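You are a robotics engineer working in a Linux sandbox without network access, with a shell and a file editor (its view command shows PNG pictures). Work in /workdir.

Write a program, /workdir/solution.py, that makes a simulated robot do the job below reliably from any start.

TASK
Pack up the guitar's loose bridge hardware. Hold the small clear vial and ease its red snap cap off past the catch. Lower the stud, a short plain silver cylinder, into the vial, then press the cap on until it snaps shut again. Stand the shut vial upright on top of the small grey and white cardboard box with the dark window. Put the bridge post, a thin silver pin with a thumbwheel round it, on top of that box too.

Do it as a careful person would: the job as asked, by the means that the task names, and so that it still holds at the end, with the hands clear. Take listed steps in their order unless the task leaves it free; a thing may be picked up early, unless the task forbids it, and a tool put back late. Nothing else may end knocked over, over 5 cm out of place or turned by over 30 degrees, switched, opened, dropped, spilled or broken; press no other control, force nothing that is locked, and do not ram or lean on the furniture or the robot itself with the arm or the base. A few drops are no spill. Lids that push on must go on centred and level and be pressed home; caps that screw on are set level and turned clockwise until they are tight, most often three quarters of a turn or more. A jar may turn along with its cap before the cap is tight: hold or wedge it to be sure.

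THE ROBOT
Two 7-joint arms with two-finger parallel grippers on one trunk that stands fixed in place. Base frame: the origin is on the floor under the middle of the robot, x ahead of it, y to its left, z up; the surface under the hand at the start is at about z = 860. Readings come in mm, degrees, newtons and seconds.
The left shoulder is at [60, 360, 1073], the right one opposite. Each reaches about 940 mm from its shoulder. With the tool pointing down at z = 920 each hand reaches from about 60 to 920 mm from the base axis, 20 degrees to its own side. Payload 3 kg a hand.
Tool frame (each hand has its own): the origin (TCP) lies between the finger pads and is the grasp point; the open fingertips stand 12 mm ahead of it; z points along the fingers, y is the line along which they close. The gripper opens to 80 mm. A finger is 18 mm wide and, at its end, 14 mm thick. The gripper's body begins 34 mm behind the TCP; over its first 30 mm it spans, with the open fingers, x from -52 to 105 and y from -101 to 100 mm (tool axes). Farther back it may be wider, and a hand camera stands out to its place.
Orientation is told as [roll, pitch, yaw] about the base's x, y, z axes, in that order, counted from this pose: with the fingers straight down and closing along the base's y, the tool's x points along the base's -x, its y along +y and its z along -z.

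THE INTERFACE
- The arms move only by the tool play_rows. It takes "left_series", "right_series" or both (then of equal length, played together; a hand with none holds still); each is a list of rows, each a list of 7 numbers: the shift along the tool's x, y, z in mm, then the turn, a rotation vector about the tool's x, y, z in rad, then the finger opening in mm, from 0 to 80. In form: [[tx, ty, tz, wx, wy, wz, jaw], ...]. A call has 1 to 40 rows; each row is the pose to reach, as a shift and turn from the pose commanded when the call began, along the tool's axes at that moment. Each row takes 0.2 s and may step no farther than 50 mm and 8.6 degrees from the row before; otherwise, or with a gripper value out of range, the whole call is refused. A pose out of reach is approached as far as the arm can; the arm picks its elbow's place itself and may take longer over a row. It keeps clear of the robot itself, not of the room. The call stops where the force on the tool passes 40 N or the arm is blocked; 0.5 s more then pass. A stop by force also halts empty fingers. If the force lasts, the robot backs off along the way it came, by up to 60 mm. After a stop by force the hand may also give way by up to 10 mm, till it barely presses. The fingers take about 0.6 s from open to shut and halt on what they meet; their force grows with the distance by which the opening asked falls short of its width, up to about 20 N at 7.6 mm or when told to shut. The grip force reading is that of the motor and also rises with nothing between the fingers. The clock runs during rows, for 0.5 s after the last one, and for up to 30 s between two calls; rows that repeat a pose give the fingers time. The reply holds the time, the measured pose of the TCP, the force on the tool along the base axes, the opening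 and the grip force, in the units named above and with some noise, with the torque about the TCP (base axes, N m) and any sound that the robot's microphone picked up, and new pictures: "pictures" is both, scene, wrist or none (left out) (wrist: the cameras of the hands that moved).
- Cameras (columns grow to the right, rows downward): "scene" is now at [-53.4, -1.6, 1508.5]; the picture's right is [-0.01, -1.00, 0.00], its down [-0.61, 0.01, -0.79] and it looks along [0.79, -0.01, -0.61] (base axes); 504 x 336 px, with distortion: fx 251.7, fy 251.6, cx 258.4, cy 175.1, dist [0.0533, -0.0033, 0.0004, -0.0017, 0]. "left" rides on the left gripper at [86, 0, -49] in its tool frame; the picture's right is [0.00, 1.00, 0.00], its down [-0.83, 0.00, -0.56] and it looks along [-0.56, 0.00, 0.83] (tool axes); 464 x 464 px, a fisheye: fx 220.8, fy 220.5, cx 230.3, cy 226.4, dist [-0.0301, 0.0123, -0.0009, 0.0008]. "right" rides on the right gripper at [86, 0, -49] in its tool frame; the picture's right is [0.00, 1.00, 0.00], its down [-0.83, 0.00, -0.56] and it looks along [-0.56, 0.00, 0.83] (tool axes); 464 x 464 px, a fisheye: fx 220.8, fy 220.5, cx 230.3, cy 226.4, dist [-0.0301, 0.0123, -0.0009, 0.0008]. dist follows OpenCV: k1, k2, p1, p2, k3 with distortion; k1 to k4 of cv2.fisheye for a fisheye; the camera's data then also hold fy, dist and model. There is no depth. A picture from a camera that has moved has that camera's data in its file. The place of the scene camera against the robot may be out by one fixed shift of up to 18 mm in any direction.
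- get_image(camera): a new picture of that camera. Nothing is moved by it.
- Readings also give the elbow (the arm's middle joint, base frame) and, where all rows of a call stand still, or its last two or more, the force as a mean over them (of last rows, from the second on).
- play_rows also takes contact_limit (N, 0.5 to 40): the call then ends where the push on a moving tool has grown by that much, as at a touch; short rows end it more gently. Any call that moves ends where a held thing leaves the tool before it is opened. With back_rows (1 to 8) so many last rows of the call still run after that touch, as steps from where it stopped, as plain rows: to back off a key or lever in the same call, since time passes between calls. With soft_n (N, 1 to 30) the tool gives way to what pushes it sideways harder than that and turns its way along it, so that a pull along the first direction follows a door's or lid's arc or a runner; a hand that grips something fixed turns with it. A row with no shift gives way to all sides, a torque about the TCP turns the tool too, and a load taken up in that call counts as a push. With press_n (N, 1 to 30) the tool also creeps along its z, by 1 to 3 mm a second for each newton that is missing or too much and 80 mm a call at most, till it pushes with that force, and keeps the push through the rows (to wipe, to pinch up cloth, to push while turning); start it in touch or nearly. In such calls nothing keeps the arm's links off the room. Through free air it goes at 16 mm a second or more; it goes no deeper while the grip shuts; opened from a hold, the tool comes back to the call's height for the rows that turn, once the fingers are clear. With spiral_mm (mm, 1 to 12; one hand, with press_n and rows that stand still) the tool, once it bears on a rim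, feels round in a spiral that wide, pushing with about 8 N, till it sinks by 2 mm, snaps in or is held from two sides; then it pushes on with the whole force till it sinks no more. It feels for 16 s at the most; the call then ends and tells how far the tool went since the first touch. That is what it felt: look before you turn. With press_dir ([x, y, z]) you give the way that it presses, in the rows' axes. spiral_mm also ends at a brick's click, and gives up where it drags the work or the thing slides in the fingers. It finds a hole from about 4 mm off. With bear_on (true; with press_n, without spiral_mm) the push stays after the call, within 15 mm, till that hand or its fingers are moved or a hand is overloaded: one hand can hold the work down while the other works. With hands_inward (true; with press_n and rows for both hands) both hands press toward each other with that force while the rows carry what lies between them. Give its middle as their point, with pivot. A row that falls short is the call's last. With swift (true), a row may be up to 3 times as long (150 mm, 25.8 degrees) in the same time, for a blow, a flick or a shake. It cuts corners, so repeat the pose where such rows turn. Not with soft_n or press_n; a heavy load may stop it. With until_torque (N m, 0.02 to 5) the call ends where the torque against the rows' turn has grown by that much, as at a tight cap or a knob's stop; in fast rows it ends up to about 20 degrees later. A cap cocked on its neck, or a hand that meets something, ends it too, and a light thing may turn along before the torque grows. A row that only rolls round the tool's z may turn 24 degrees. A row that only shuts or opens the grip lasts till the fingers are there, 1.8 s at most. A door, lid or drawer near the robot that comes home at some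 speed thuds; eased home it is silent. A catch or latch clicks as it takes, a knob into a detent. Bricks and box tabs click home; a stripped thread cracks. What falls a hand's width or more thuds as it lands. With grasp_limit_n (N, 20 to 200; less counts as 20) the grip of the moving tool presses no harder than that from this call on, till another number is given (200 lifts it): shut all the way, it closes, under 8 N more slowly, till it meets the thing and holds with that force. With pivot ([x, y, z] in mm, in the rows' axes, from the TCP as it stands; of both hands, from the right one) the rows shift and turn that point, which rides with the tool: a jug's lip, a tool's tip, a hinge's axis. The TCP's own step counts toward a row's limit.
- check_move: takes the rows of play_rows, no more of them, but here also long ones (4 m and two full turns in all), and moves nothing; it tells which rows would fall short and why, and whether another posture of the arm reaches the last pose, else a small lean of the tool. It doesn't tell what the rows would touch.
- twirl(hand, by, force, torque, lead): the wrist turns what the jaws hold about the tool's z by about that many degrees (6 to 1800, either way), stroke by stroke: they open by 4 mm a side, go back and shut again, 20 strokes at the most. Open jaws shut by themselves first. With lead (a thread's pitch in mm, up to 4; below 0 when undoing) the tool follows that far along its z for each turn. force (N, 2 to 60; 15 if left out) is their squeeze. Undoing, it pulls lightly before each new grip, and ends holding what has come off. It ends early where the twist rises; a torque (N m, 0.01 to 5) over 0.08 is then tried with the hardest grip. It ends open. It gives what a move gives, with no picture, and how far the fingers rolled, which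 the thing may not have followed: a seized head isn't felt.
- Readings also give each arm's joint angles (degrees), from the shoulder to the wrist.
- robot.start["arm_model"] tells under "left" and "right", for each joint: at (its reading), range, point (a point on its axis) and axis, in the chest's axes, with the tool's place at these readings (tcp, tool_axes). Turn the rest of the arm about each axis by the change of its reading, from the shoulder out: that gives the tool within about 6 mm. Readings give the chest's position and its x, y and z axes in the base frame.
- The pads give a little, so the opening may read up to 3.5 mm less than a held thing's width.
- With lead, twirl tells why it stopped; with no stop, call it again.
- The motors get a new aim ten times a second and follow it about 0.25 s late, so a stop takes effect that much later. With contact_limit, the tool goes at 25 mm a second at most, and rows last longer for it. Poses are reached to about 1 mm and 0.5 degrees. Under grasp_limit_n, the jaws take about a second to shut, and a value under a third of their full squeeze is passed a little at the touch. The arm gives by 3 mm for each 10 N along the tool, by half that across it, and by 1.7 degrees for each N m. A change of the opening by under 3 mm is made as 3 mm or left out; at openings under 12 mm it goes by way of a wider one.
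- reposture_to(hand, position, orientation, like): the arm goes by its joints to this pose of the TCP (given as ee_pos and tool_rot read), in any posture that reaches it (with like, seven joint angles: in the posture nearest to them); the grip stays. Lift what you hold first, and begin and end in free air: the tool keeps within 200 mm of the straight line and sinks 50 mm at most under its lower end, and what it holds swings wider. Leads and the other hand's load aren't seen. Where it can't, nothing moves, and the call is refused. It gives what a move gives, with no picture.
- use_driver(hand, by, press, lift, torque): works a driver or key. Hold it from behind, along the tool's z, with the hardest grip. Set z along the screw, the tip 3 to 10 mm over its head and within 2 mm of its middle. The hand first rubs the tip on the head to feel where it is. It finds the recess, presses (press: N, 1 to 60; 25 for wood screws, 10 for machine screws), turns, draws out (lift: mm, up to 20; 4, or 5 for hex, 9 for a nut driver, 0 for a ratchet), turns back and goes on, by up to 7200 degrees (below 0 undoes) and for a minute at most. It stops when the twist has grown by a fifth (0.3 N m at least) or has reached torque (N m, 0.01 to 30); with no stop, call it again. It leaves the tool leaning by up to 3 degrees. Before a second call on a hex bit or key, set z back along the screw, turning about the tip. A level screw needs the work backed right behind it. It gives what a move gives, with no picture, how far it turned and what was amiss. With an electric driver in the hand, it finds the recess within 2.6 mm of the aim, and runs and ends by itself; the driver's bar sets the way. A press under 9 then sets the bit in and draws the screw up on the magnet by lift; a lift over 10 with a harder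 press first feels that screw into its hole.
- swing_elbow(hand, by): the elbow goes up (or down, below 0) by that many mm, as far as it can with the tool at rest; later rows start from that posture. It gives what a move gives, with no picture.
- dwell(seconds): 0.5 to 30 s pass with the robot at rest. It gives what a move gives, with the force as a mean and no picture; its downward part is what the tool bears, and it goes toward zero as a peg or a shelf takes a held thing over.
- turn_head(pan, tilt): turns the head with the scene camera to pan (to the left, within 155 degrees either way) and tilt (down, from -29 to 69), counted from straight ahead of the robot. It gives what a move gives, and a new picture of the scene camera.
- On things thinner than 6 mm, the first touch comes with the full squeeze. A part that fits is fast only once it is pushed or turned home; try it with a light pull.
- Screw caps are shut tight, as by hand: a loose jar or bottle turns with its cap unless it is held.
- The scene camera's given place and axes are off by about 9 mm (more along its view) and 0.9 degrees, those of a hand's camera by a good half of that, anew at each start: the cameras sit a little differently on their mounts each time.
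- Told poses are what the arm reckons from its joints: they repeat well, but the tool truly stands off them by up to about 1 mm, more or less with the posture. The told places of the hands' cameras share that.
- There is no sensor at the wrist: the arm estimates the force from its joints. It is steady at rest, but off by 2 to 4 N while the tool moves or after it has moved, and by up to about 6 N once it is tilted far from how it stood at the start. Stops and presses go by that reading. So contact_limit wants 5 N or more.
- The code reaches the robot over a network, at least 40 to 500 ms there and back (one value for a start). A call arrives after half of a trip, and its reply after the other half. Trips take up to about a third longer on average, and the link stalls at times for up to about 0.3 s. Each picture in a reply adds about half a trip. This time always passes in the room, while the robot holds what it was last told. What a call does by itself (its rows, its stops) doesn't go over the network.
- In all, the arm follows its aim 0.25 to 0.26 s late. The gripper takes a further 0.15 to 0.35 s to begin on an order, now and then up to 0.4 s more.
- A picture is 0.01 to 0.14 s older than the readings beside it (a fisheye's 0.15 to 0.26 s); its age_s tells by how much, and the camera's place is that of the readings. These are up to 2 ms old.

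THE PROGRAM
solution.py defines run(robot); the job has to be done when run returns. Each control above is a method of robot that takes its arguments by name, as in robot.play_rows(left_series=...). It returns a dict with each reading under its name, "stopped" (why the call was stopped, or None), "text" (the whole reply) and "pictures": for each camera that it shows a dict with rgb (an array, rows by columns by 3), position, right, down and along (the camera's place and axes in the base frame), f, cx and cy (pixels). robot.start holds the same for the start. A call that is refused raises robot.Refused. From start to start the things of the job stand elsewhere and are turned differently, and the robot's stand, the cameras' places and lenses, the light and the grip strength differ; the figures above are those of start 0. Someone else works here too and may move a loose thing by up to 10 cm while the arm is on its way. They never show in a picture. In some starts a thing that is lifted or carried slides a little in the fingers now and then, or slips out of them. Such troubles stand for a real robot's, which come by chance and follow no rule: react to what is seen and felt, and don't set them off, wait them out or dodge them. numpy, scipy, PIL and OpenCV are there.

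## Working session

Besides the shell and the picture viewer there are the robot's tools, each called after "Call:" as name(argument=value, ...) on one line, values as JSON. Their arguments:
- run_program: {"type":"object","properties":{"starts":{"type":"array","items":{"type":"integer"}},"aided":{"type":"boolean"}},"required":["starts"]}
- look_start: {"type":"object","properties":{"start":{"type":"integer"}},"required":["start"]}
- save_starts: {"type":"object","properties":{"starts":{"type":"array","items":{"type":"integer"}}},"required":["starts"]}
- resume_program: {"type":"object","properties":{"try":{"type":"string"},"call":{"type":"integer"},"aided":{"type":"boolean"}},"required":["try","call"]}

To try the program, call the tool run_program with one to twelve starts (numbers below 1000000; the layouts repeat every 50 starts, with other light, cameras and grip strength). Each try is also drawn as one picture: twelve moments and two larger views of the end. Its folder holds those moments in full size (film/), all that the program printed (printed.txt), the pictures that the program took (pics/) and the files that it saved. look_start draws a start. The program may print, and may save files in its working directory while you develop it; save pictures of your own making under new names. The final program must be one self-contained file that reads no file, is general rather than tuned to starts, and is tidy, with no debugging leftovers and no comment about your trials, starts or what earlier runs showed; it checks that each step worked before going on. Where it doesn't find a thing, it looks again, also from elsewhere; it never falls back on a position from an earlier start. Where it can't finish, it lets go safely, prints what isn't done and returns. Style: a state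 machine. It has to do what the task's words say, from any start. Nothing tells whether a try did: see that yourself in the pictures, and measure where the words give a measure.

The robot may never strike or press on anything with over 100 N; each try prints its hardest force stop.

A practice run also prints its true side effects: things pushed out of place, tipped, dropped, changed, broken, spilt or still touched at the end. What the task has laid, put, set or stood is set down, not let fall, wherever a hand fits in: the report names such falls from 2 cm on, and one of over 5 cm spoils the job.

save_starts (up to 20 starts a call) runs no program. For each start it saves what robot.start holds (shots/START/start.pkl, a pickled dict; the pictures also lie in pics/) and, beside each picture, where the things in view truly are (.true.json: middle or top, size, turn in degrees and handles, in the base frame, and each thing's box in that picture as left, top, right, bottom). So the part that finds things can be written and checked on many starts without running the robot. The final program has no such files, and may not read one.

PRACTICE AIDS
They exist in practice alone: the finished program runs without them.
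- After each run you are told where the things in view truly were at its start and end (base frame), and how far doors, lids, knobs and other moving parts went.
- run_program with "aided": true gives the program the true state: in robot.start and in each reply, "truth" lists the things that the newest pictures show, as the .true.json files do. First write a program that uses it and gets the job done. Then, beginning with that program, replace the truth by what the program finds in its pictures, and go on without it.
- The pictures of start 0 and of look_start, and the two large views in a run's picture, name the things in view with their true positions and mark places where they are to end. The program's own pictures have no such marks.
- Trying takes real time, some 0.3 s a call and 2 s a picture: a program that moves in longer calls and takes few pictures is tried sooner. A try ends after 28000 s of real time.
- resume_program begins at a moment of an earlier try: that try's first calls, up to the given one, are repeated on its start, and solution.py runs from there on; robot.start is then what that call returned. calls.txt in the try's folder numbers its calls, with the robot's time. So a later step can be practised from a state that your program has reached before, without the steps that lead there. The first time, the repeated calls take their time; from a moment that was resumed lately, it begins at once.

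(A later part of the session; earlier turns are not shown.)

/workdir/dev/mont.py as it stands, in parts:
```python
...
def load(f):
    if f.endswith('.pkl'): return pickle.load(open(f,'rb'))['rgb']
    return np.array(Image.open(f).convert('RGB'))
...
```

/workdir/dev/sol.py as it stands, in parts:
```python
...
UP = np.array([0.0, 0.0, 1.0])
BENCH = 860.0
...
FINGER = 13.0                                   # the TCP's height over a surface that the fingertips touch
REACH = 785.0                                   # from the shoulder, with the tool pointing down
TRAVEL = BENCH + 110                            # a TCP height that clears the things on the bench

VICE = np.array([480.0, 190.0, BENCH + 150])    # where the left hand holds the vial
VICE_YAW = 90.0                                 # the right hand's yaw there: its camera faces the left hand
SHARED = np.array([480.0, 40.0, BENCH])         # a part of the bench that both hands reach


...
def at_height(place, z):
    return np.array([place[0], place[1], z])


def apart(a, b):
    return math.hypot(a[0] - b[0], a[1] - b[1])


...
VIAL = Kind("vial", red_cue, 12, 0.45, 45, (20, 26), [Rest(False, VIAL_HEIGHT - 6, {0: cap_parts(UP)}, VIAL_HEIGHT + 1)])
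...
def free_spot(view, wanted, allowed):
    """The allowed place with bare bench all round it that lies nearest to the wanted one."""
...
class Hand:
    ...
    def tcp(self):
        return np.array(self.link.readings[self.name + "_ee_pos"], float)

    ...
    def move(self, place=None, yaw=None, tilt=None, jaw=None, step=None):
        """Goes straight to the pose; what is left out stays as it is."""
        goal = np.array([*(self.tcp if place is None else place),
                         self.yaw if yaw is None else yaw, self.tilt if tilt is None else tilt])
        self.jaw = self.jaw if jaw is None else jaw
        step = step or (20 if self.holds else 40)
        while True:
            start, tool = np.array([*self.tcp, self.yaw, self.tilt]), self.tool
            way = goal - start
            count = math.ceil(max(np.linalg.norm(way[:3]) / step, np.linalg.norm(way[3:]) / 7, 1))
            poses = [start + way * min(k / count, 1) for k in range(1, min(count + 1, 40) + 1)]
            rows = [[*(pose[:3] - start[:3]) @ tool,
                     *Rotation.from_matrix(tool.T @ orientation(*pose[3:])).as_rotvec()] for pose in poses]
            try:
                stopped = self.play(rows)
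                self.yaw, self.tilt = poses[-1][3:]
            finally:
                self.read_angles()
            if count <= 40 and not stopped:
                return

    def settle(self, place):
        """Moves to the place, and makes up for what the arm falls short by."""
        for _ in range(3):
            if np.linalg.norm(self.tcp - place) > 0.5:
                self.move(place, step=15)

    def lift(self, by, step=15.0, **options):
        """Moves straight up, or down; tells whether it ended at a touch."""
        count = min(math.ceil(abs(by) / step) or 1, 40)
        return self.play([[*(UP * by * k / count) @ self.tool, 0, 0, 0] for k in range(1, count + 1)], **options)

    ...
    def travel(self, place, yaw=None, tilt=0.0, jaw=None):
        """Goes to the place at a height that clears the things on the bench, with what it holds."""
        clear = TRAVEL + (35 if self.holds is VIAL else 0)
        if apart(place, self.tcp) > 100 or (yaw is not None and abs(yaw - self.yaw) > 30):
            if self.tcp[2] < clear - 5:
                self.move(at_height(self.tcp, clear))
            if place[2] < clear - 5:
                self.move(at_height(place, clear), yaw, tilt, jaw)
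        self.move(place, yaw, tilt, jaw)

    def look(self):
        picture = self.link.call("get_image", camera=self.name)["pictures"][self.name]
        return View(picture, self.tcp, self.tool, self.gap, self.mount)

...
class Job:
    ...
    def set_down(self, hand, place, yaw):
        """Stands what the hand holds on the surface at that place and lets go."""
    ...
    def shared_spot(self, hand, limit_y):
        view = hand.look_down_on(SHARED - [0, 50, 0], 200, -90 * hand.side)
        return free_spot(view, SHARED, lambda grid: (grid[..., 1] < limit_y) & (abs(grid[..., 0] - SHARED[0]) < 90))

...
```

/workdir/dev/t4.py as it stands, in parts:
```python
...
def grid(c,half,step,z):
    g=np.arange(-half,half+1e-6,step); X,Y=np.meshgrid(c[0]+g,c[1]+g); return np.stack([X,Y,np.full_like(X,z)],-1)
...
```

```bash
cd /workdir; cat dev/sol.py | sed -n '521,1200p'
```

```text
    def run(self):
        state, visits = self.prepare, Counter()
        while state:
            visits[state.__name__] += 1
            if visits[state.__name__] > self.TRIES:
                return self.give_up(f"{state.__name__} keeps failing")
            try:
                state = state()
            except Setback as setback:
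                print(f"{state.__name__}: {setback}")
                state = self.recover(state)
        print("The job is done.")

    def done(self, step):
        if step in self.to_do:
            self.to_do.remove(step)

    # -- finding and handling

    def find(self, hand, kind, centre, half):
        """Surveys the bench round centre from several sides, with a close look at each likely thing."""
        for turn, shift in ((0, 0), (60, 70), (-60, -70)):
            over = centre + shift * heading(hand.bearing(centre) + 90)
            view = hand.look_down_on(over, 120 + 0.45 * half, hand.yaw + turn)
            for guess in likely_sightings(view, kind, centre, half)[:2]:
                sighting = self.close_look(hand, guess)
                if sighting:
                    return sighting
        return None

    def close_look(self, hand, guess):
        """Confirms a guess from straight above, following the thing if it has moved."""
        for _ in range(3):
            if not hand.reaches(guess.place, -45):
                return None
            view = hand.look_down_on(guess.place, 90 + guess.rest.height / 2)
            found = [s for s in likely_sightings(view, guess.kind, guess.place, 120) if s.score > s.kind.least]
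            if not found:
                return None
            if apart(found[0].place, guess.place) < 30:
                self.last_place[guess.kind.name] = found[0].place
                return found[0]
            guess = found[0]
        return None

    def pick(self, hand, sighting, yaw, tilt=0.0):
        """Looks once more from just above the thing, then grips it."""
        kind, rest = sighting.kind, sighting.rest
        grip = BENCH + rest.grip
        aside, above = (70, 55) if kind is POST else (10, 35)
        hand.travel(at_height(sighting.place, grip + above) + aside * heading(yaw), yaw, tilt, kind.opening)
        sighting = identify(hand.look(), kind, sighting.place, 8, [rest])
        if sighting.score < 0.8 * kind.least:
            raise Setback(f"the {kind.name} is no longer where it was")
        place = sighting.place - hand.tool[:, 2] * (grip - sighting.place[2]) / -hand.tool[2, 2]
        hand.settle(at_height(place, grip + 22))
        if rest.grip > FINGER:
            blocked = hand.lift(grip - hand.tcp[2], 3, contact_limit=7)
        else:
            blocked = (hand.lower_onto(grip, 4, 3) or grip) > grip + 5
        if blocked or not hand.grip(kind):
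            raise Setback(f"the fingers didn't get round the {kind.name}")
        self.held_tilt, self.held_turn = tilt, sighting.yaw - yaw

    def set_down(self, hand, place, yaw):
        """Stands what the hand holds on the surface at that place and lets go."""
        kind = hand.holds
        height = place[2] + kind.rests[0].grip
        hand.travel(at_height(place, height + 25), yaw, self.held_tilt)
        if hand.lower_onto(height, 10, 8) is None:
            raise Setback(f"nothing bears the {kind.name}")
        hand.release()
        self.last_place[kind.name] = place
        hand.lift(45)

    def shared_spot(self, hand, limit_y):
        view = hand.look_down_on(SHARED - [0, 50, 0], 200, -90 * hand.side)
        return free_spot(view, SHARED, lambda grid: (grid[..., 1] < limit_y) & (abs(grid[..., 0] - SHARED[0]) < 90))

    def find_box(self):
        hand, half = self.right, 250
        centre = self.box[0] if self.box else at_height(hand.shoulder + [660, 110], BENCH)
        for shift in (0, 120, -120):
            over = centre + shift * heading(90)
            box = locate_box(hand.look_down_on(over, 170 if self.box else 220, hand.bearing(over) + 180), over, half)
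            if box:
                self.box = box
                return box
        raise Setback("the box isn't to be seen")

    def stand_by(self, hand):
        """Takes an empty hand out of the other's way."""
        hand.travel(np.array([480, 400 * hand.side, BENCH + 220]), 0.0)

    @property
    def cap_top(self):
        return self.left.tcp + self.cap_offset

    def go_over_vice(self, height):
        """Brings the right hand, from its own side, to that height over the top of the vial."""
        entry = self.cap_top + [0, -130, 40]
        if apart(self.right.tcp, self.cap_top) > 30:
            self.right.travel(entry, VICE_YAW, self.held_tilt)
            self.right.move(self.cap_top + 40 * UP)
        self.right.settle(self.cap_top + height * UP)

    def leave_vice(self):
        self.right.move(self.cap_top + 40 * UP)
        self.right.move(self.cap_top + [0, -130, 40])

    def grip_cap_in_vice(self, depth):
        """Sees how high the cap stands and grips it with the TCP that far under its top."""
        right, self.held_tilt = self.right, 0.0
        if right.holds:
            right.release(20)
        self.go_over_vice(15)
        top = cap_top_under(right.look(), self.cap_top)
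        if top is None:
            raise Setback("the cap isn't on the vial")
        self.cap_offset[2] = top - self.left.tcp[2]
        right.set_jaw(CAP.opening)
        right.settle(self.cap_top - depth * UP)
        if not right.grip(CAP):
            raise Setback("the fingers didn't get round the cap")

    # -- the states

    def prepare(self):
        self.left.calibrate(np.array([520, 300, BENCH + 220]))
        self.stand_by(self.left)
        self.right.calibrate(np.array([520, -100, BENCH + 220]))
        return self.take_vial

    def take_vial(self):
        known = self.last_place.get(VIAL.name)
        sighting = (known is not None and self.find(self.right, VIAL, known, 130)) or self.find(self.right, VIAL, SHARED, 260)
        if not sighting:
            raise Setback("the vial isn't to be seen")
        self.pick(self.right, sighting, VICE_YAW)
        return self.hand_over

    def hand_over(self):
        left, right = self.left, self.right
        left.move(VICE + [0, 170, 50], -90, -90, 50)
        right.lift(30)
        right.move(VICE + 35 * UP, VICE_YAW, 0)
        left.move(VICE + [0, 60, 0])
        left.settle(right.tcp - 35 * UP)
        if not left.grip(VIAL):
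            raise Setback("the left fingers didn't get round the vial")
        self.cap_offset = right.tcp - left.tcp - UP
        return self.open_vial

    def open_vial(self):
        self.grip_cap_in_vice(-1)
        self.link.heard()
        self.right.lift(16, 1.5)
        if "pop" not in self.link.heard():
            raise Setback("the cap didn't come off")
        self.done("open the vial")
        return self.park_cap

    def park_cap(self):
        self.leave_vice()
        self.set_down(self.right, self.shared_spot(self.right, VICE[1] - 130), VICE_YAW)
        return self.take_stud

    def take_stud(self):
        right = self.right
        known = self.last_place.get(STUD.name)
        sighting = (known is not None and self.find(right, STUD, known, 130)) or self.find(right, STUD, self.find_box()[0], 200)
        if not sighting:
            raise Setback("the stud isn't to be seen")
        beyond = apart(sighting.place, right.shoulder) - REACH
        self.pick(right, sighting, right.bearing(sighting.place) + 188, np.clip(beyond / 4, 0, 12))
        return self.insert_stud

    def insert_stud(self):
        right = self.right
        self.go_over_vice(22)
        seated = self.cap_top[2] - 10 + FINGER
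        touch = right.lower_onto(seated, 10, 4)
        if touch is not None and touch > seated + 3:
            right.lift(15)
            raise Setback("the stud met the vial's rim")
        self.link.heard()
        right.release(9)
        self.leave_vice()
        if "thud" in self.link.heard():
            raise Setback("the stud fell past the vial")
        self.done("put the stud in")
        return self.take_cap

    def take_cap(self):
        known = self.last_place[CAP.name]
        self.pick(self.right, Sighting(CAP, CAP.rests[0], at_height(known, BENCH + 6), 0, 1), VICE_YAW)
        return self.shut_vial

    def shut_vial(self):
        right = self.right
        self.go_over_vice(14)
        self.link.heard()
        free, sounds, travel = right.push, "", 0
        while "snap" not in sounds and right.push - free < 24 and travel < 32:
            step = 2 if travel else 6
            right.lift(-step, 1)
            sounds, travel = self.link.heard(), travel + step
        right.lift(max(right.push - free, 0) * 0.45, 2)
        if "snap" not in sounds:
            right.lift(12)
            raise Setback("the cap didn't snap on")
        self.done("shut the vial")
        return self.take_back

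    def take_back(self):
        self.grip_cap_in_vice(3)
        self.left.release(25)
        self.right.holds = VIAL
        self.left.move(self.left.tcp + [0, 130, 0])
        self.left.move(self.left.tcp + [0, 80, 70], 0, 0)
        return self.stand_vial

    def stand_vial(self):
        middle, yaw = self.find_box()
        yaw = (yaw + 180) % 180 - 180
        place = middle + 38 * heading(yaw)
        self.set_down(self.right, place, self.right.yaws(place, yaw + 90, 180)[0])
        self.done("stand the vial on the box")
        return self.take_post

    def take_post(self):
        left, right = self.left, self.right
        known = self.last_place.get(POST.name)
        hand = right if known is not None and right.reaches(known, 40) else left
        self.stand_by(right if hand is left else left)
        sighting = (known is not None and self.find(hand, POST, known, 130)) or self.find(hand, POST, np.array([540, 290, BENCH]), 260)
        if not sighting:
            raise Setback("the post isn't to be seen")
        if hand is left and right.reaches(sighting.place, 40):
            return self.take_post
        self.pick(hand, sighting, hand.yaws(sighting.place, sighting.yaw, 180 if hand is left else 360)[0])
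        return self.pass_post if hand is left else self.put_post

    def pass_post(self):
        left = self.left
        spot = self.shared_spot(left, SHARED[1] + 80)
        self.set_down(left, spot, left.yaws(spot, -self.held_turn, 360)[0])
        return self.take_post

    def put_post(self):
        middle, yaw = self.find_box()
        yaw = (yaw + 180) % 180 - 180
        place = middle - 35 * heading(yaw)
        self.set_down(self.right, place, self.right.yaws(place, yaw, 360)[0])
        self.done("put the post on the box")
        self.right.lift(70)
        self.right.look()
        return None

    # -- setbacks

    def recover(self, state):
        for hand in (self.right, self.left):
            if hand.holds and hand.gap < hand.holds.widths[0] - 3:
                kind, hand.holds = hand.holds, None
                self.last_place[kind.name] = at_height(hand.tcp, BENCH)
                hand.set_jaw(kind.opening)
                return {"vial": self.take_vial, "cap": self.take_cap, "stud": self.take_stud, "post": self.take_post}[kind.name]
        return state

    def give_up(self, reason):
        print(f"Giving up: {reason}. Not done: {', '.join(self.to_do)}.")


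def run(robot):
    Job(robot).run()
```

```bash
cd /workdir; cat dev/shim.py; cat dev/build.py; ls runs; ls runs/010_start0 | head -50
```

```text
# ================================================================ development only
import pickle as _pk, time as _time, traceback as _tb
_N = {'cap': 'red vial cap', 'vial': 'fret wire vial', 'stud': 'tailpiece stud', 'post': 'bridge post', 'box': 'bridge box'}
_T, _S = {}, {'n': 0, 'calls': 0, 'f': None, 'state': '', 'job': None, 'shown': {}}
np.set_printoptions(suppress=True, precision=1, linewidth=200)
def _log(*a):
    if _S['f'] is None: _S['f'] = open('log.txt', 'w')
    print(*a, file=_S['f']); _S['f'].flush()
_call = Link.call
def _call2(self, control, **kw):
    r = _call(self, control, **kw); _S['calls'] += 1
    for x in r.get('truth') or []: _T[x['name']] = x
    if control == 'play_rows':
        h = 'left' if 'left_series' in kw else 'right'
        ex = ' | '.join(l for l in r['text'].split('\n') if not l.startswith(('t:', 'left_', 'right_', 'chest', 'head pan', 'left joints', 'right joints')))
        _log(f"    #{_S['calls']} t{r['t']:.0f} {h[0]} n{len(kw[h+'_series'])}", np.array(r[h + '_ee_pos']), np.array(r[h + '_tool_rot']), 'F', np.array(r[h + '_wrist_force']), 'gap', r[h + '_finger_gap'], 'J7', r[h + '_joint angles'][6], 'cl' if 'contact_limit' in kw else '', ex[:90])
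    elif 'heard' in r['text']: _log('    heard', re.findall('heard: (.*)', r['text']))
    return r
Link.call = _call2
_look = Hand.look
def _look2(self):
    v = _look(self); r = self.link.readings; pic = dict(r['pictures'][self.name]); pic.update(p=self.tcp, R=self.tool, gap=self.gap, truth=r.get('truth'), hand=self.name, mount=self.mount)
    tag = f"{_S['n']:02d}_{_S['state']}"; _S['n'] += 1; _pk.dump(pic, open(tag + '.pkl', 'wb')); s = ''
    for k, n in _N.items():
        t = _T.get(n)
        if t and _S['shown'].get(k) != (t['centre'], t['yaw'], t['tilt']):
            _S['shown'][k] = (t['centre'], t['yaw'], t['tilt']); s += f" {k}{_S['shown'][k]}"
    _log(f"  #{_S['calls']} look", tag, self.name, s); return v
Hand.look = _look2
def _err(s):
    t = _T.get(_N['cap' if s.kind.name == 'vial' else s.kind.name])
    if not t: return ''
    c = np.array(t['centre'])
    if s.kind.name == 'post' and s.rest.lying: c = c - 6.8 * heading(t['yaw'])
    return f"err {(s.place - c)[:2]} dyaw {(s.yaw - t['yaw'] + 180) % 360 - 180:.0f}"
_ident = identify
def identify(view, kind, near, *a, **k):
    s = _ident(view, kind, near, *a, **k); _log('      ident', kind.name, 'lying' if s.rest.lying else 'up', s.place, f'{s.score:.2f}', _err(s)); return s
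_spots = likely_spots
def likely_spots(*a, **k):
    r = _spots(*a, **k); _log('      spots', [round(float(x[0]), 2) for x in r[:5]]); return r
def _wrap(name):
    f = globals()[name]
    def g(*a, **k):
        r = f(*a, **k); _log('     ', name, r); return r
    globals()[name] = g
for _n in ('locate_box', 'free_spot', 'cap_top_under', 'mount_from_fingers'): _wrap(_n)
def _state(name):
    f = getattr(Job, name)
    def g(self, *a):
        _S['state'] = name; _log('STATE', name)
        try: return f(self, *a)
        except Setback as e: _log('SETBACK', e); raise
    g.__name__ = name; setattr(Job, name, g)
for _n in re.findall(r'def (\w+)\(self\)', _SRC_STATES): _state(_n)
_run = run
def run(robot):
    for x in robot.start.get('truth') or []: _T[x['name']] = x
    try: _run(robot)
    except Exception: _log(_tb.format_exc()); raise
import sys,re
s=open('/workdir/dev/sol.py').read()
if len(sys.argv)>1 and sys.argv[1]=='final': open('/workdir/solution.py','w').write(s); sys.exit()
st=s[s.index('    # -- the states'):s.index('    # -- setbacks')]
names='\n'.join(f'def {n}(self)' for n in re.findall(r'def (\w+)\(self\)',st))
extra=open(sys.argv[1]).read() if len(sys.argv)>1 else ''
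open('/workdir/solution.py','w').write(s+f'\n_SRC_STATES={names!r}\n'+open('/workdir/dev/shim.py').read()+extra)
003_start0
004_start0
005_start0
006_start0
007_start0
008_start1
008_start2
008_start3
008_start4
008_start5
008_start6
009_start10
009_start11
009_start12
009_start13
009_start14
009_start15
009_start16
009_start17
009_start18
009_start7
009_start8
009_start9
010_start0
00_prepare.pkl
01_prepare.pkl
02_prepare.pkl
03_prepare.pkl
04_prepare.pkl
05_prepare.pkl
06_take_vial.pkl
07_take_vial.pkl
08_take_vial.pkl
09_open_vial.pkl
10_park_cap.pkl
11_take_stud.pkl
12_take_stud.pkl
13_take_stud.pkl
14_take_stud.pkl
15_take_stud.pkl
16_take_stud.pkl
17_take_stud.pkl
18_take_stud.pkl
19_take_stud.pkl
20_take_stud.pkl
21_take_stud.pkl
22_take_stud.pkl
23_take_stud.pkl
24_take_stud.pkl
25_take_stud.pkl
26_take_stud.pkl
27_take_stud.pkl
28_take_stud.pkl
29_take_stud.pkl
30_take_stud.pkl
31_take_stud.pkl
32_take_stud.pkl
33_take_stud.pkl
34_take_stud.pkl
35_take_stud.pkl
calls.txt
film
film.png
log.txt
pics
printed.txt
solution.py
```

```bash
cd /workdir; cat runs/010_start0/log.txt | cut -c1-190 | head -190
```

```text
STATE prepare
    #1 t2 l n5 [ 520.1  300.4 1079.9] [0. 0. 0.] F [-0.3 -0.4 -0.8] gap 80.0 J7 7.0  
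  #2 look 00_prepare left  cap([500.0, 100.0, 902.0], -90.0, 0) vial([500.0, 100.0, 878.0], -90.0, 0) stud([797.0, -210.0, 868.0], -90.0, 0) post([601.0, 375.0, 867.0], 117.0, 5) box([748.0,
    #3 t3 l n5 [ 560.3  299.8 1080.1] [  0.1  -0.1 -25. ] F [ 0.4  0.9 -0.3] gap 80.0 J7 -18.0  
  #4 look 01_prepare left 
    #5 t5 l n5 [ 519.7  300.5 1080.3] [ -0.1   0.  -50.1] F [0.6 0.3 0.7] gap 80.0 J7 -42.1  
  #6 look 02_prepare left 
      mount_from_fingers [ 87.7  -2.4 -48.9]
    #7 t8 l n9 [ 479.8  399.6 1079.6] [0.  0.1 0. ] F [ 1.4 -0.2  1.1] gap 80.0 J7 -4.2  
    #8 t10 r n6 [ 519.7  -99.5 1079.3] [ 0.  -0.1  0. ] F [ 0.9 -0.6  0.3] gap 80.0 J7 28.9  
  #9 look 03_prepare right 
    #10 t11 r n5 [ 560.7  -99.9 1080.8] [ 0.   0.  25.1] F [ 0.2 -0.7 -0.8] gap 80.0 J7 2.7  
  #11 look 04_prepare right 
    #12 t13 r n5 [ 519.5  -99.6 1079.5] [-0.1 -0.1 49.8] F [3.5 0.3 0.6] gap 80.0 J7 -21.0  
  #13 look 05_prepare right 
      mount_from_fingers [ 79.5   1.6 -42.7]
STATE take_vial
    #14 t15 r n6 [ 524.6   93.1 1097.1] [ 0.   0.  49.7] F [ 1.9 -0.7  1.4] gap 80.0 J7 -1.4  
  #15 look 06_take_vial right 
      spots [0.8]
      ident vial up [498.8 101.5 902. ] 0.65 err [-1.2  1.5] dyaw 90
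    #16 t17 r n5 [543.4 154.5 970.7] [ 0.3  0.2 49.8] F [ 0.9 -0.5 -0.4] gap 80.0 J7 3.4  
  #17 look 07_take_vial right 
      spots [0.86]
      ident vial up [498.8  99.8 902. ] 0.78 err [-1.2 -0.2] dyaw 90
    #18 t19 r n7 [498.7 109.9 970.9] [-0.1 -0.1 90. ] F [ 1.8  1.3 -0.8] gap 44.9 J7 -34.8  
    #19 t20 r n2 [499.  109.6 943.2] [-0.1 -0.1 90. ] F [ 1.6 -0.8  1.5] gap 44.9 J7 -34.0  
  #20 look 08_take_vial right 
      ident vial up [499.2 100.8 902. ] 0.72 err [-0.8  0.8] dyaw 90
    #21 t22 r n3 [499.2 100.6 931.7] [-0.1 -0.1 90. ] F [0.4 1.  0.4] gap 44.9 J7 -34.3  
    #22 t22 r n2 [499.2 100.8 930.6] [-0.1 -0.1 90. ] F [0.6 0.7 0.3] gap 44.9 J7 -34.2  
    #23 t25 r n8 [499.  100.9 909.1] [-0.1 -0.1 90. ] F [2.1 0.5 0.1] gap 44.9 J7 -33.5 cl 
    #24 t26 r n3 [499.4 101.  909.3] [ 0.4 -0.1 89.9] F [2.2 0.  0.1] gap 22.6 J7 -33.9  
STATE hand_over
    #25 t31 l n20 [ 479.7  360.2 1059.6] [  5.  -89.8 -95.1] F [-1.7 -0.5 -0.5] gap 49.9 J7 -109.8  
    #26 t32 r n2 [499.6 100.6 938.8] [ 0.3  0.3 89.9] F [ 1.2 -0.3 -1.8] gap 22.6 J7 -34.6  
    #27 t34 r n9 [ 478.9  190.1 1045.9] [-0.2 -0.2 90.4] F [ 1.5  0.7 -1. ] gap 22.6 J7 -29.7  
    #28 t36 l n5 [ 480.4  249.4 1010.8] [179.5 -89.8  90.4] F [-1.9 -1.1 -0.2] gap 49.9 J7 -116.8  
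    #29 t38 l n5 [ 478.6  189.8 1011.4] [-174.4  -89.9   84.4] F [-2.3 -1.8  0.4] gap 49.9 J7 -118.3  
    #30 t39 l n2 [ 479.9  190.  1010.4] [178.8 -89.9  91.2] F [-2.2 -1.5 -0.5] gap 49.9 J7 -118.4  
    #31 t40 l n2 [ 478.6  189.8 1010.3] [-179.6  -89.9   89.5] F [-1.5 -1.4 -0.6] gap 49.9 J7 -118.4  
    #32 t41 l n3 [ 478.9  189.9 1010.3] [165.7 -89.9 104.2] F [ 0.1 -1.1 -0.5] gap 23.0 J7 -118.5  
STATE open_vial
    #33 t43 r n3 [ 478.9  189.9 1045.9] [-0.1 -0.2 90.4] F [ 1.2  1.6 -0.4] gap 42.9 J7 -29.8  
    #34 t44 r n2 [ 478.7  189.9 1059.2] [ 0.  -0.2 90.4] F [ 1.4  0.9 -1.8] gap 42.9 J7 -30.0  
    #35 t45 r n2 [ 478.8  189.9 1060.4] [-0.1 -0.2 90.4] F [ 1.3  0.2 -2.1] gap 42.9 J7 -30.0  
    #36 t46 r n2 [ 478.9  189.6 1059.2] [ 0.  -0.2 90.4] F [ 1.3 -0.1 -1.5] gap 42.9 J7 -30.0  
  #37 look 09_open_vial right  cap([479.0, 189.0, 1038.0], -90.0, 0) vial([479.0, 189.0, 1014.0], -90.0, 0)
      cap_top_under 1045.3
    #38 t48 r n3 [ 478.9  189.7 1059.3] [ 0.  -0.2 90.4] F [ 1.4  0.  -1.5] gap 45.6 J7 -30.0  
    #39 t48 r n2 [ 478.8  189.8 1046.2] [-0.1 -0.2 90.4] F [ 1.2 -0.1  0.9] gap 45.6 J7 -29.8  
    #40 t50 r n3 [ 478.7  189.8 1046.2] [ 0.  -0.2 90.4] F [ 0.7 -0.2  1. ] gap 22.6 J7 -29.8  
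    #41 t53 r n11 [ 478.4  189.9 1062.2] [-0.1 -0.2 90.4] F [ 2.1  0.  -1.6] gap 22.6 J7 -30.0  heard: pop
STATE park_cap
    #42 t54 r n3 [ 478.8  189.5 1086.1] [ 0.  -0.2 90.4] F [ 1.5 -0.4  0. ] gap 22.6 J7 -30.4  
    #43 t56 r n8 [ 478.7   59.4 1085.5] [-0.1 -0.1 90.4] F [1.6 1.9 0.4] gap 22.6 J7 -42.6  
    #44 t58 r n3 [ 479.4   59.8 1060.4] [ 0.4 -0.2 89.9] F [0.6 0.8 0.9] gap 22.6 J7 -41.8  
  #45 look 10_park_cap right  cap([479.0, 59.0, 1052.0], -90.0, 1)
      free_spot [480.  40. 860.]
    #46 t60 r n10 [480.5  39.6 897.4] [-0.1 -0.2 89.9] F [ 0.9 -0.8  0.3] gap 22.6 J7 -37.8  
    #47 t62 r n3 [480.5  39.9 883.5] [-0.1 -0.2 89.9] F [ 1.5 -0.5  0.4] gap 22.6 J7 -37.1 cl 
    #48 t65 r n19 [481.   39.8 874. ] [-0.1 -0.2 89.9] F [ 1.6 -0.5  1.3] gap 22.6 J7 -36.6 cl stopped in row 13 (right hand): the force on the tool changed by as much as was asked; the
    #49 t66 r n1 [480.9  39.7 876. ] [-0.1 -0.2 89.9] F [ 1.7 -0.4 -1.1] gap 22.6 J7 -36.7  
    #50 t68 r n3 [480.9  39.9 876. ] [-0.1  0.2 89.9] F [ 1.3  0.  -1.5] gap 34.7 J7 -36.5  
    #51 t69 r n3 [480.4  39.9 920.6] [ 0.   0.2 89.9] F [ 2.2 -0.8  0.4] gap 34.7 J7 -38.6  
STATE take_stud
    #52 t70 r n3 [480.4  40.  970.2] [ 0.  -0.3 89.9] F [ 0.   0.  -0.8] gap 34.7 J7 -41.2  
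    #53 t74 r n16 [ 651.  -262.1 1080.3] [  -0.2    0.  -170.7] F [ 0.4  1.  -0.5] gap 34.7 J7 -177.9  
  #54 look 11_take_stud right  cap([481.0, 39.0, 866.0], -90.0, 0)
      locate_box (array([ 750., -264.,  893.]), np.float64(292.0))
    #55 t75 r n2 [ 681.1 -275.2 1069.4] [   0.3   -0.1 -170.8] F [0.8 0.9 0.3] gap 34.7 J7 -178.1  
  #56 look 12_take_stud right 
      spots [0.74, 0.44, 0.31, 0.29, 0.28]
      ident stud up [ 798.8 -212.8  876. ] 0.63 err [ 1.8 -2.8] dyaw 90
      ident stud up [ 732.8 -460.5  876. ] 0.43 err [ -64.2 -250.5] dyaw 90
      ident stud up [ 668.5 -184.8  876. ] 0.37 err [-128.5   25.2] dyaw 90
      ident stud up [ 799.8 -318.8  876. ] 0.29 err [   2.8 -108.8] dyaw 90
      ident stud up [ 661.5 -320.2  876. ] 0.24 err [-135.5 -110.2] dyaw 90
    #57 t77 r n5 [ 729.7 -223.2  959. ] [  -0.2    0.1 -170.3] F [ 1.2 -0.2 -0.2] gap 34.7 J7 -172.1  
  #58 look 13_take_stud right  vial([479.0, 189.0, 1015.0], -90.0, 0)
      spots [0.61, 0.48, 0.29, 0.26]
      ident stud up [ 797.8 -211.8  876. ] 0.59 err [ 0.8 -1.8] dyaw 90
      ident stud up [ 760.  -149.5  876. ] 0.33 err [-37.   60.5] dyaw 90
      ident stud up [ 754.5 -200.8  876. ] 0.38 err [-42.5   9.2] dyaw 90
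      ident stud up [789.2 -88.  876. ] 0.16 err [ -7.8 122. ] dyaw 90
    #59 t79 r n3 [ 787.8 -215.3  914.3] [   0.4    0.1 -160.9] F [ 0.9 -0.4 -0.5] gap 29.6 J7 -180.7  
  #60 look 14_take_stud right  vial([479.0, 189.0, 1014.0], -90.0, 0)
      ident stud up [ 796.2 -211.2  876. ] 0.47 err [-0.8 -1.2] dyaw 90
    #61 t80 r n3 [ 796.2 -210.9  900.5] [  -0.2   -0.2 -160.9] F [ 1.2 -0.5  0.6] gap 29.6 J7 -180.9  
    #62 t81 r n2 [ 797.  -211.1  901.2] [  -0.2   -0.1 -160.9] F [0.9 0.2 0.7] gap 29.6 J7 -181.0  
    #63 t82 r n2 [ 796.6 -211.5  900.9] [   0.2    0.1 -160.9] F [1.2 0.2 1.1] gap 29.6 J7 -180.7  
    #64 t84 r n8 [ 796.1 -211.4  879.5] [   0.2    0.1 -160.9] F [0.5 1.3 0.7] gap 29.6 J7 -180.4 cl 
    #65 t86 r n3 [ 796.2 -211.5  879.6] [   0.2    0.1 -160.9] F [0.5 1.1 0.7] gap 13.3 J7 -180.4  
STATE insert_stud
    #66 t88 r n6 [ 796.  -211.5  970.2] [   0.2    0.1 -160.9] F [ 1.4  0.8 -0.3] gap 13.3 J7 -181.2  
    #67 t92 r n23 [ 480.2   57.9 1086.5] [-0.3 -0.1 90.3] F [ 1.  -0.4  0.9] gap 0.0 J7 -43.4  heard: thud, thud, thud | stopped in row 22 (right hand): the held thing left the tool; th
SETBACK the stud slipped out of the right hand
    #69 t96 r n3 [ 480.3   57.8 1086.5] [-0.3 -0.1 90.3] F [0.8 0.  0.5] gap 30.0 J7 -43.4  
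STATE take_stud
    #70 t97 r n4 [ 479.8  127.7 1038.5] [-0.1  0.1 90.2] F [ 1.5 -0.5  0. ] gap 30.0 J7 -35.8  
  #71 look 15_take_stud right  cap([383.0, 28.0, 866.0], -39.0, 180) stud([934.0, 81.0, 867.0], -99.0, 90)
      spots [0.17, 0.15]
      ident stud up [578.5 -16.2 876. ] 0.06 err [-355.5  -97.2] dyaw 99
      ident stud up [462.6  86.5 876. ] 0.10 err [-471.4    5.5] dyaw 99
    #72 t100 r n10 [ 369.8  142.4 1038.9] [  0.2   0.1 150.2] F [ 2.  -0.6 -0.1] gap 30.0 J7 -87.3  
  #73 look 16_take_stud right 
      spots [0.26, 0.17, 0.17]
      ident stud up [379.6  24.8 876. ] 0.45 err [-554.5  -56.2] dyaw 99
      ident stud up [450.6 -32.5 876. ] 0.18 err [-483.4 -113.5] dyaw 99
      ident stud up [537.3 149.3 876. ] 0.11 err [-396.7   68.3] dyaw 99
    #74 t102 r n5 [319.1  59.4 957.2] [ -0.3  -0.2 150.2] F [1.3 0.4 0.4] gap 30.0 J7 -92.2  
  #75 look 17_take_stud right 
      spots [0.33, 0.3]
      ident stud up [387.6  27.  876. ] 0.36 err [-546.5  -54. ] dyaw 99
      ident stud up [383.1 -42.  876. ] 0.17 err [-551. -123.] dyaw 99
    #76 t103 r n2 [319.2  59.5 970.1] [ -0.2  -0.2 150.2] F [ 1.  -0.2 -1.7] gap 30.0 J7 -93.1  
    #77 t106 r n10 [ 529.9   79.  1038. ] [ 0.3  0.2 90.2] F [ 0.7  0.4 -0.4] gap 30.0 J7 -42.1  
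  #78 look 18_take_stud right 
      spots [0.42, 0.22, 0.16]
      ident stud up [379.8  26.5 876. ] 0.47 err [-554.2  -54.5] dyaw 99
      ident stud up [394.6 -32.7 876. ] 0.20 err [-539.5 -113.7] dyaw 99
      ident stud up [462.8 -38.7 876. ] 0.11 err [-471.2 -119.7] dyaw 99
    #79 t108 r n6 [379.9  96.3 969.6] [-0.3  0.1 90.1] F [ 2.   0.2 -0.2] gap 30.0 J7 -30.7  
    #80 t108 r n2 [378.5  96.5 958.5] [ 0.3  0.1 90.6] F [ 1.1 -0.4  0.8] gap 30.0 J7 -31.1  
  #81 look 19_take_stud right 
      spots [0.45]
      ident stud up [380.6  22.8 876. ] 0.31 err [-553.5  -58.2] dyaw 99
    #82 t110 r n2 [378.4  96.2 969.8] [-0.2  0.1 90.6] F [ 0.2  0.1 -0.1] gap 30.0 J7 -31.2  
    #83 t113 r n15 [ 680.3 -275.  1028.3] [  -0.3   -0.2 -172.5] F [ 0.6  0.2 -0.4] gap 30.0 J7 -177.4  
  #84 look 20_take_stud right 
      locate_box (array([ 750., -264.,  893.]), np.float64(292.0))
    #85 t115 r n3 [ 679.9 -272.5 1070.2] [   0.3    0.2 -172.1] F [ 1.2 -0.5 -0.4] gap 30.0 J7 -177.5  
  #86 look 21_take_stud right 
      spots [0.4, 0.36, 0.29, 0.26, 0.26]
      ident stud up [ 732.8 -461.   876. ] 0.44 err [-201.2 -542. ] dyaw 99
      ident stud up [ 668.2 -183.5  876. ] 0.34 err [-265.8 -264.5] dyaw 99
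      ident stud up [ 797.8 -311.5  876. ] 0.27 err [-136.2 -392.5] dyaw 99
      ident stud up [ 771.  -397.8  876. ] 0.27 err [-163.  -478.8] dyaw 99
      ident stud up [ 561.5 -111.5  876. ] 0.26 err [-372.5 -192.5] dyaw 99
    #87 t118 r n7 [ 662.9 -452.1  969.2] [ -0.2  -0.2 172.8] F [ 0.8 -0.1 -0.2] gap 30.0 J7 -180.3  
    #88 t119 r n2 [ 663.  -451.9  958.4] [ -0.2  -0.2 172.8] F [1.3 0.6 0.8] gap 30.0 J7 -180.2  
  #89 look 22_take_stud right 
      spots [0.45, 0.28]
      ident stud up [ 734.5 -464.   876. ] 0.40 err [-199.5 -545. ] dyaw 99
      ident stud up [ 762. -400.  876.] 0.41 err [-172. -481.] dyaw 99
    #90 t120 r n3 [ 725.1 -463.8  914.3] [  0.3   0.2 179.5] F [ 1.6 -0.3 -1.1] gap 30.0 J7 -185.7  
  #91 look 23_take_stud right 
      ident stud up [ 737.5 -462.5  876. ] 0.47 err [-196.5 -543.5] dyaw 99
    #92 t121 r n3 [ 737.2 -462.8  902.6] [  0.1   0.2 179.3] F [-1.7  0.7  3.2] gap 30.0 J7 -186.0  
    #93 t123 r n2 [ 737.8 -462.9  901. ] [  0.2   0.2 179.3] F [-1.   0.7  3.4] gap 30.0 J7 -185.9  
    #94 t124 r n2 [ 737.6 -461.9  900.3] [ -0.2   0.3 179.3] F [0.1 1.2 1.8] gap 30.0 J7 -186.1  
    #95 t125 r n8 [ 737.4 -462.2  899.7] [ -0.3   0.2 179.3] F [0.7 0.6 0.1] gap 30.0 J7 -186.1 cl stopped in row 3 (right hand): the force on the tool changed by as much as was asked; the 
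SETBACK the fingers didn't get round the stud
STATE take_stud
    #96 t126 r n5 [ 664.1 -463.5 1038.4] [  0.1   0.2 179.2] F [ 0.7  0.1 -0.6] gap 30.0 J7 -187.8  
  #97 look 24_take_stud right  vial([478.0, 189.0, 1014.0], -90.0, 0)
      spots [0.56, 0.32]
      ident stud up [ 733.5 -465.   876. ] 0.40 err [-200.5 -546. ] dyaw 99
      ident stud up [ 765.8 -394.5  876. ] 0.31 err [-168.2 -475.5] dyaw 99
    #98 t128 r n4 [ 663.3 -463.2  958.3] [  0.1  -0.1 179.2] F [ 1.6 -0.2  0.3] gap 30.0 J7 -187.3  
  #99 look 25_take_stud right  vial([479.0, 189.0, 1014.0], -90.0, 0)
      spots [0.47, 0.26]
      ident stud up [ 733.5 -464.   876. ] 0.41 err [-200.5 -545. ] dyaw 99
      ident stud up [ 762.  -400.8  876. ] 0.42 err [-172.  -481.8] dyaw 99
    #100 t130 r n3 [ 723.8 -464.8  914.3] [  0.1  -0.1 179.3] F [0.8 0.5 0.3] gap 30.0 J7 -185.7  
  #101 look 26_take_stud right 
      ident stud up [ 738. -463.  876.] 0.48 err [-196. -544.] dyaw 99
    #102 t132 r n3 [ 737.1 -463.   901.8] [ -0.3   0.  179.2] F [-1.2  0.5  2.2] gap 30.0 J7 -185.5  
    #103 t133 r n2 [ 738.  -462.7  901. ] [  0.3   0.  179. ] F [-1.9  0.6  2. ] gap 30.0 J7 -184.8  
    #104 t134 r n8 [ 738.3 -463.   900.5] [  0.2  -0.1 179.1] F [-0.9  1.1  0. ] gap 29.6 J7 -185.0 cl stopped in row 3 (right hand): the force on the tool changed by as much as was asked; t
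SETBACK the fingers didn't get round the stud
STATE take_stud
    #105 t135 r n5 [ 664.  -463.3 1038.3] [ -0.2   0.2 179.2] F [ 1.8  0.6 -0.1] gap 30.0 J7 -187.8  
  #106 look 27_take_stud right 
      spots [0.58, 0.31]
      ident stud up [ 733.2 -464.8  876. ] 0.41 err [-200.8 -545.8] dyaw 99
      ident stud up [ 767.  -392.8  876. ] 0.32 err [-167.  -473.8] dyaw 99
    #107 t137 r n4 [ 662.6 -463.6  957.8] [  0.2  -0.1 179.2] F [ 0.6 -0.1 -0.3] gap 30.0 J7 -186.7  
  #108 look 28_take_stud right 
      spots [0.5, 0.27]
      ident stud up [ 733.2 -463.8  876. ] 0.41 err [-200.8 -544.8] dyaw 99
      ident stud up [ 762.  -400.5  876. ] 0.39 err [-172.  -481.5] dyaw 99
    #109 t139 r n3 [ 723.4 -463.6  913.8] [ -0.3   0.  179.2] F [-0.1  0.1  1.4] gap 30.0 J7 -185.3  
  #110 look 29_take_stud right 
      ident stud up [ 737.8 -463.8  876. ] 0.48 err [-196.2 -544.8] dyaw 99
    #111 t141 r n3 [ 737.9 -462.9  901.7] [  0.3   0.  179.1] F [-1.4  1.2  2.5] gap 30.0 J7 -184.5  
    #112 t142 r n2 [ 738.8 -464.2  902. ] [ -0.2   0.1 179. ] F [-2.3  1.3  3.5] gap 30.0 J7 -184.8  
    #113 t143 r n2 [ 737.6 -464.1  900.5] [ -0.1   0.  179.1] F [-0.7  1.3  3.6] gap 30.0 J7 -184.9  
    #114 t144 r n8 [ 737.2 -463.4  899.2] [  0.    0.1 179. ] F [-0.7  1.3  0.5] gap 30.0 J7 -184.6 cl stopped in row 3 (right hand): the force on the tool changed by as much as was asked; t
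SETBACK the fingers didn't get round the stud
```

View /workdir/runs/010_start0/film.png

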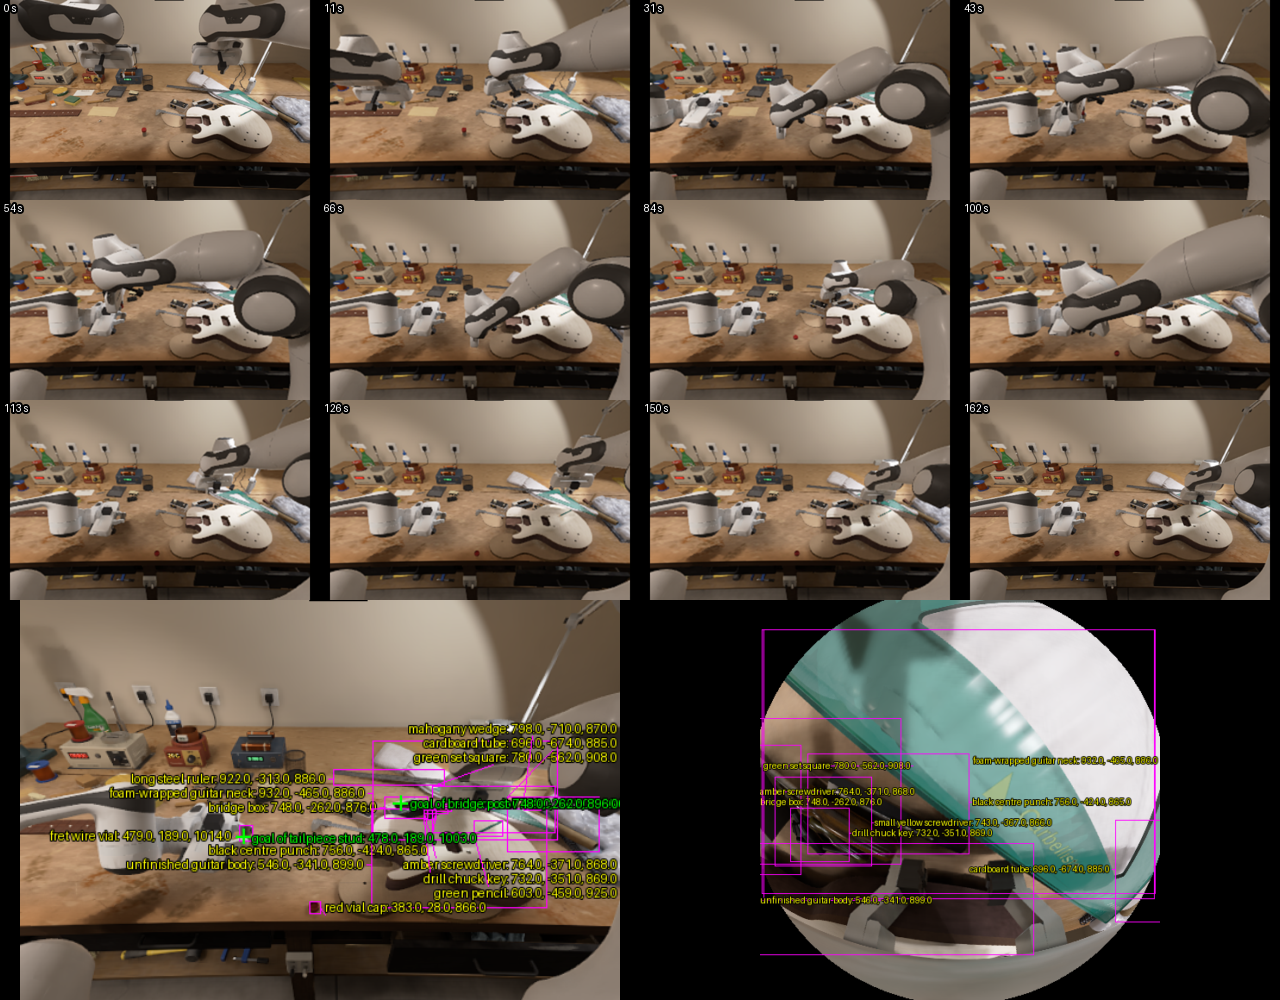

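```bash
cd /workdir/dev; python3 - <<'E'
import pickle,glob,numpy as np,math
for s in range(1,19):
    d=glob.glob(f'/workdir/runs/00[89]_start{s}')[0]
    T={}
    for f in sorted(glob.glob(d+'/*.pkl')):
        p=pickle.load(open(f,'rb'))
        for x in p.get('truth') or []: T.setdefault(x['name'],x)
    def c(n): return np.array(T[n]['centre'][:2]) if n in T else np.array([np.nan]*2)
    b=T['bridge box']; y=math.radians(b['yaw']); R=np.array([[math.cos(y),math.sin(y)],[-math.sin(y),math.cos(y)]])
    print(s,'vial',c('fret wire vial'),'box',c('bridge box'),b['yaw'],'stud',c('tailpiece stud'),'rel',(R@(c('tailpiece stud')-c('bridge box'))).round(),'guitar',c('unfinished guitar body'),'post',c('bridge post'))
for n,x in T.items(): print(n,x['centre'],x.get('size'),x['yaw'])
E
```

```text
1 vial [550. 150.] box [ 798. -212.] -68.0 stud [ 847. -160.] rel [-30.  65.] guitar [ 598. -290.] post [432. 259.]
2 vial [500. 100.] box [ 748. -262.] -68.0 stud [ 797. -210.] rel [-30.  65.] guitar [ 548. -340.] post [457. 403.]
3 vial [500. 100.] box [ 748. -262.] -68.0 stud [ 797. -210.] rel [-30.  65.] guitar [ 548. -340.] post [409. 160.]
4 vial [500. 100.] box [ 748. -262.] -68.0 stud [ 797. -210.] rel [-30.  65.] guitar [ 548. -340.] post [537. 123.]
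5 vial [500.  50.] box [ 748. -312.] -68.0 stud [ 797. -260.] rel [-30.  65.] guitar [ 548. -390.] post [373. 117.]
6 vial [500. 100.] box [ 748. -262.] -68.0 stud [ 797. -210.] rel [-30.  65.] guitar [ 548. -340.] post [433. 407.]
7 vial [500. 100.] box [ 748. -262.] -68.0 stud [ 797. -210.] rel [-30.  65.] guitar [ 548. -340.] post [505. 236.]
8 vial [500.  50.] box [ 748. -312.] -68.0 stud [ 797. -260.] rel [-30.  65.] guitar [ 548. -390.] post [462. 355.]
9 vial [500.  50.] box [ 748. -312.] -68.0 stud [ 797. -260.] rel [-30.  65.] guitar [ 548. -390.] post [410. 231.]
10 vial [500. 100.] box [ 748. -262.] -68.0 stud [ 797. -210.] rel [-30.  65.] guitar [ 548. -340.] post [597. 447.]
11 vial [450.  50.] box [ 698. -312.] -68.0 stud [ 747. -260.] rel [-30.  65.] guitar [ 498. -390.] post [542. 405.]
12 vial [450.  50.] box [ 698. -312.] -68.0 stud [ 747. -260.] rel [-30.  65.] guitar [ 498. -390.] post [467. 199.]
13 vial [450.  50.] box [ 698. -312.] -68.0 stud [ 747. -260.] rel [-30.  65.] guitar [ 498. -390.] post [431.  99.]
14 vial [500. 150.] box [ 748. -212.] -68.0 stud [ 797. -160.] rel [-30.  65.] guitar [ 548. -290.] post [583. 304.]
15 vial [550. 100.] box [ 798. -262.] -68.0 stud [ 847. -210.] rel [-30.  65.] guitar [ 598. -340.] post [629. 139.]
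16 vial [500. 100.] box [ 748. -262.] -68.0 stud [ 797. -210.] rel [-30.  65.] guitar [ 548. -340.] post [397. 292.]
17 vial [500. 100.] box [ 748. -262.] -68.0 stud [ 797. -210.] rel [-30.  65.] guitar [ 548. -340.] post [460. 171.]
18 vial [500. 100.] box [ 748. -262.] -68.0 stud [ 797. -210.] rel [-30.  65.] guitar [ 548. -340.] post [573. 106.]
fret wire vial [500.0, 100.0, 878.0] [25.0, 23.0, 36.0] -90.0
tailpiece stud [797.0, -210.0, 868.0] [14.0, 14.0, 16.0] -90.0
bridge box [748.0, -262.0, 876.0] [126.0, 60.0, 33.0] -68.0
bridge post [573.0, 106.0, 867.0] [21.0, 15.0, 15.0] 31.0
unfinished guitar body [548.0, -340.0, 899.0] [424.0, 318.0, 48.0] -95.0
green pencil [609.0, -467.0, 925.0] [118.0, 8.0, 7.0] 121.0
maple headstock veneer [695.0, 380.0, 861.0] [170.0, 90.0, 3.0] -93.0
body routing template [471.0, -238.0, 868.0] [412.0, 245.0, 15.0] -90.0
drill chuck key [732.0, -350.0, 869.0] [47.0, 59.0, 19.0] -180.0
small yellow screwdriver [743.0, -366.0, 866.0] [92.0, 14.0, 12.0] 43.0Traceback (most recent call last):
  File "<stdin>", line 11, in <module>
KeyError: 'yaw'
```

```bash
cd /workdir/dev; cp sol.py sol_v1.py; python3 - <<'E'
s=open('sol.py').read()
def rep(a,b):
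    global s
    assert s.count(a)==1,(s.count(a),a)
    s=s.replace(a,b)
rep('''TRAVEL = BENCH + 110                            # a TCP height that clears the things on the bench

VICE = np.array([480.0, 190.0, BENCH + 150])    # where the left hand holds the vial
VICE_YAW = 90.0                                 # the right hand's yaw there: its camera faces the left hand
SHARED = np.array([480.0, 40.0, BENCH])         # a part of the bench that both hands reach
''','''CLEAR = BENCH + 75                              # a height that clears the things on the bench

VICE = np.array([530.0, 170.0, BENCH + 145])    # where the left hand holds the vial
VICE_YAW = 90.0                                 # the right hand's yaw there: its camera faces the left hand
ENTRY = np.array([40.0, -125.0, 0.0])           # from the vice to where the right hand can rise beside it
SHARED = np.array([470.0, 30.0, BENCH])         # a part of the bench that both hands reach
''')
rep("step = step or (20 if self.holds else 40)","step = step or (14 if self.holds else 40)")
rep('''        """Goes to the place at a height that clears the things on the bench, with what it holds."""
        clear = TRAVEL + (35 if self.holds is VIAL else 0)
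        if apart(place, self.tcp) > 100 or (yaw is not None and abs(yaw - self.yaw) > 30):
            if self.tcp[2] < clear - 5:
                self.move(at_height(self.tcp, clear))
            if place[2] < clear - 5:
                self.move(at_height(place, clear), yaw, tilt, jaw)
        self.move(place, yaw, tilt, jaw)
''','''        """Goes to the place over the things on the bench; a load is carried no higher than it has to be."""
        clear = CLEAR + (self.holds.rests[0].grip if self.holds else 2 * FINGER)
        if apart(place, self.tcp) > 100 or (yaw is not None and abs(yaw - self.yaw) > 30):
            if self.tcp[2] < clear - 5 or self.holds:
                self.move(at_height(self.tcp, clear))
            if place[2] < clear - 5 or self.holds:
                self.move(at_height(place, clear), yaw, tilt, jaw)
        self.move(place, yaw, tilt, jaw)
''')
rep('''        entry = self.cap_top + [0, -130, 40]
        if apart(self.right.tcp, self.cap_top) > 30:
            self.right.travel(entry, VICE_YAW, self.held_tilt)
            self.right.move(self.cap_top + 40 * UP)
        self.right.settle(self.cap_top + height * UP)

    def leave_vice(self):
        self.right.move(self.cap_top + 40 * UP)
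        self.right.move(self.cap_top + [0, -130, 40])
''','''        if apart(self.right.tcp, self.cap_top) > 30:
            self.right.travel(self.cap_top + ENTRY + height * UP, VICE_YAW, self.held_tilt)
            self.right.move(self.cap_top + height * UP)
        self.right.settle(self.cap_top + height * UP)

    def leave_vice(self):
        self.right.move(self.cap_top + 18 * UP)
        self.right.move(self.cap_top + ENTRY + 18 * UP)
''')
rep('''        right.lift(30)
        right.move(VICE + 35 * UP, VICE_YAW, 0)
''','''        right.lift(25)
        right.move(at_height(VICE, right.tcp[2]), VICE_YAW, 0)
        right.move(VICE + 35 * UP)
''')
rep('''        self.set_down(self.right, self.shared_spot(self.right, VICE[1] - 130), VICE_YAW)
''','''        spot = free_spot(self.right.look(), SHARED, lambda grid: grid[..., 1] < VICE[1] + ENTRY[1])
        self.set_down(self.right, spot, VICE_YAW)
''')
rep('''        self.left.move(self.left.tcp + [0, 80, 70], 0, 0)
        return self.stand_vial
''','''        self.left.move(self.left.tcp + [0, 80, 70], 0, 0)
        return self.stand_vial
''')
open('sol.py','w').write(s)
E
grep -n TRAVEL sol.py; python3 build.py
```

```text
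(no output)
```

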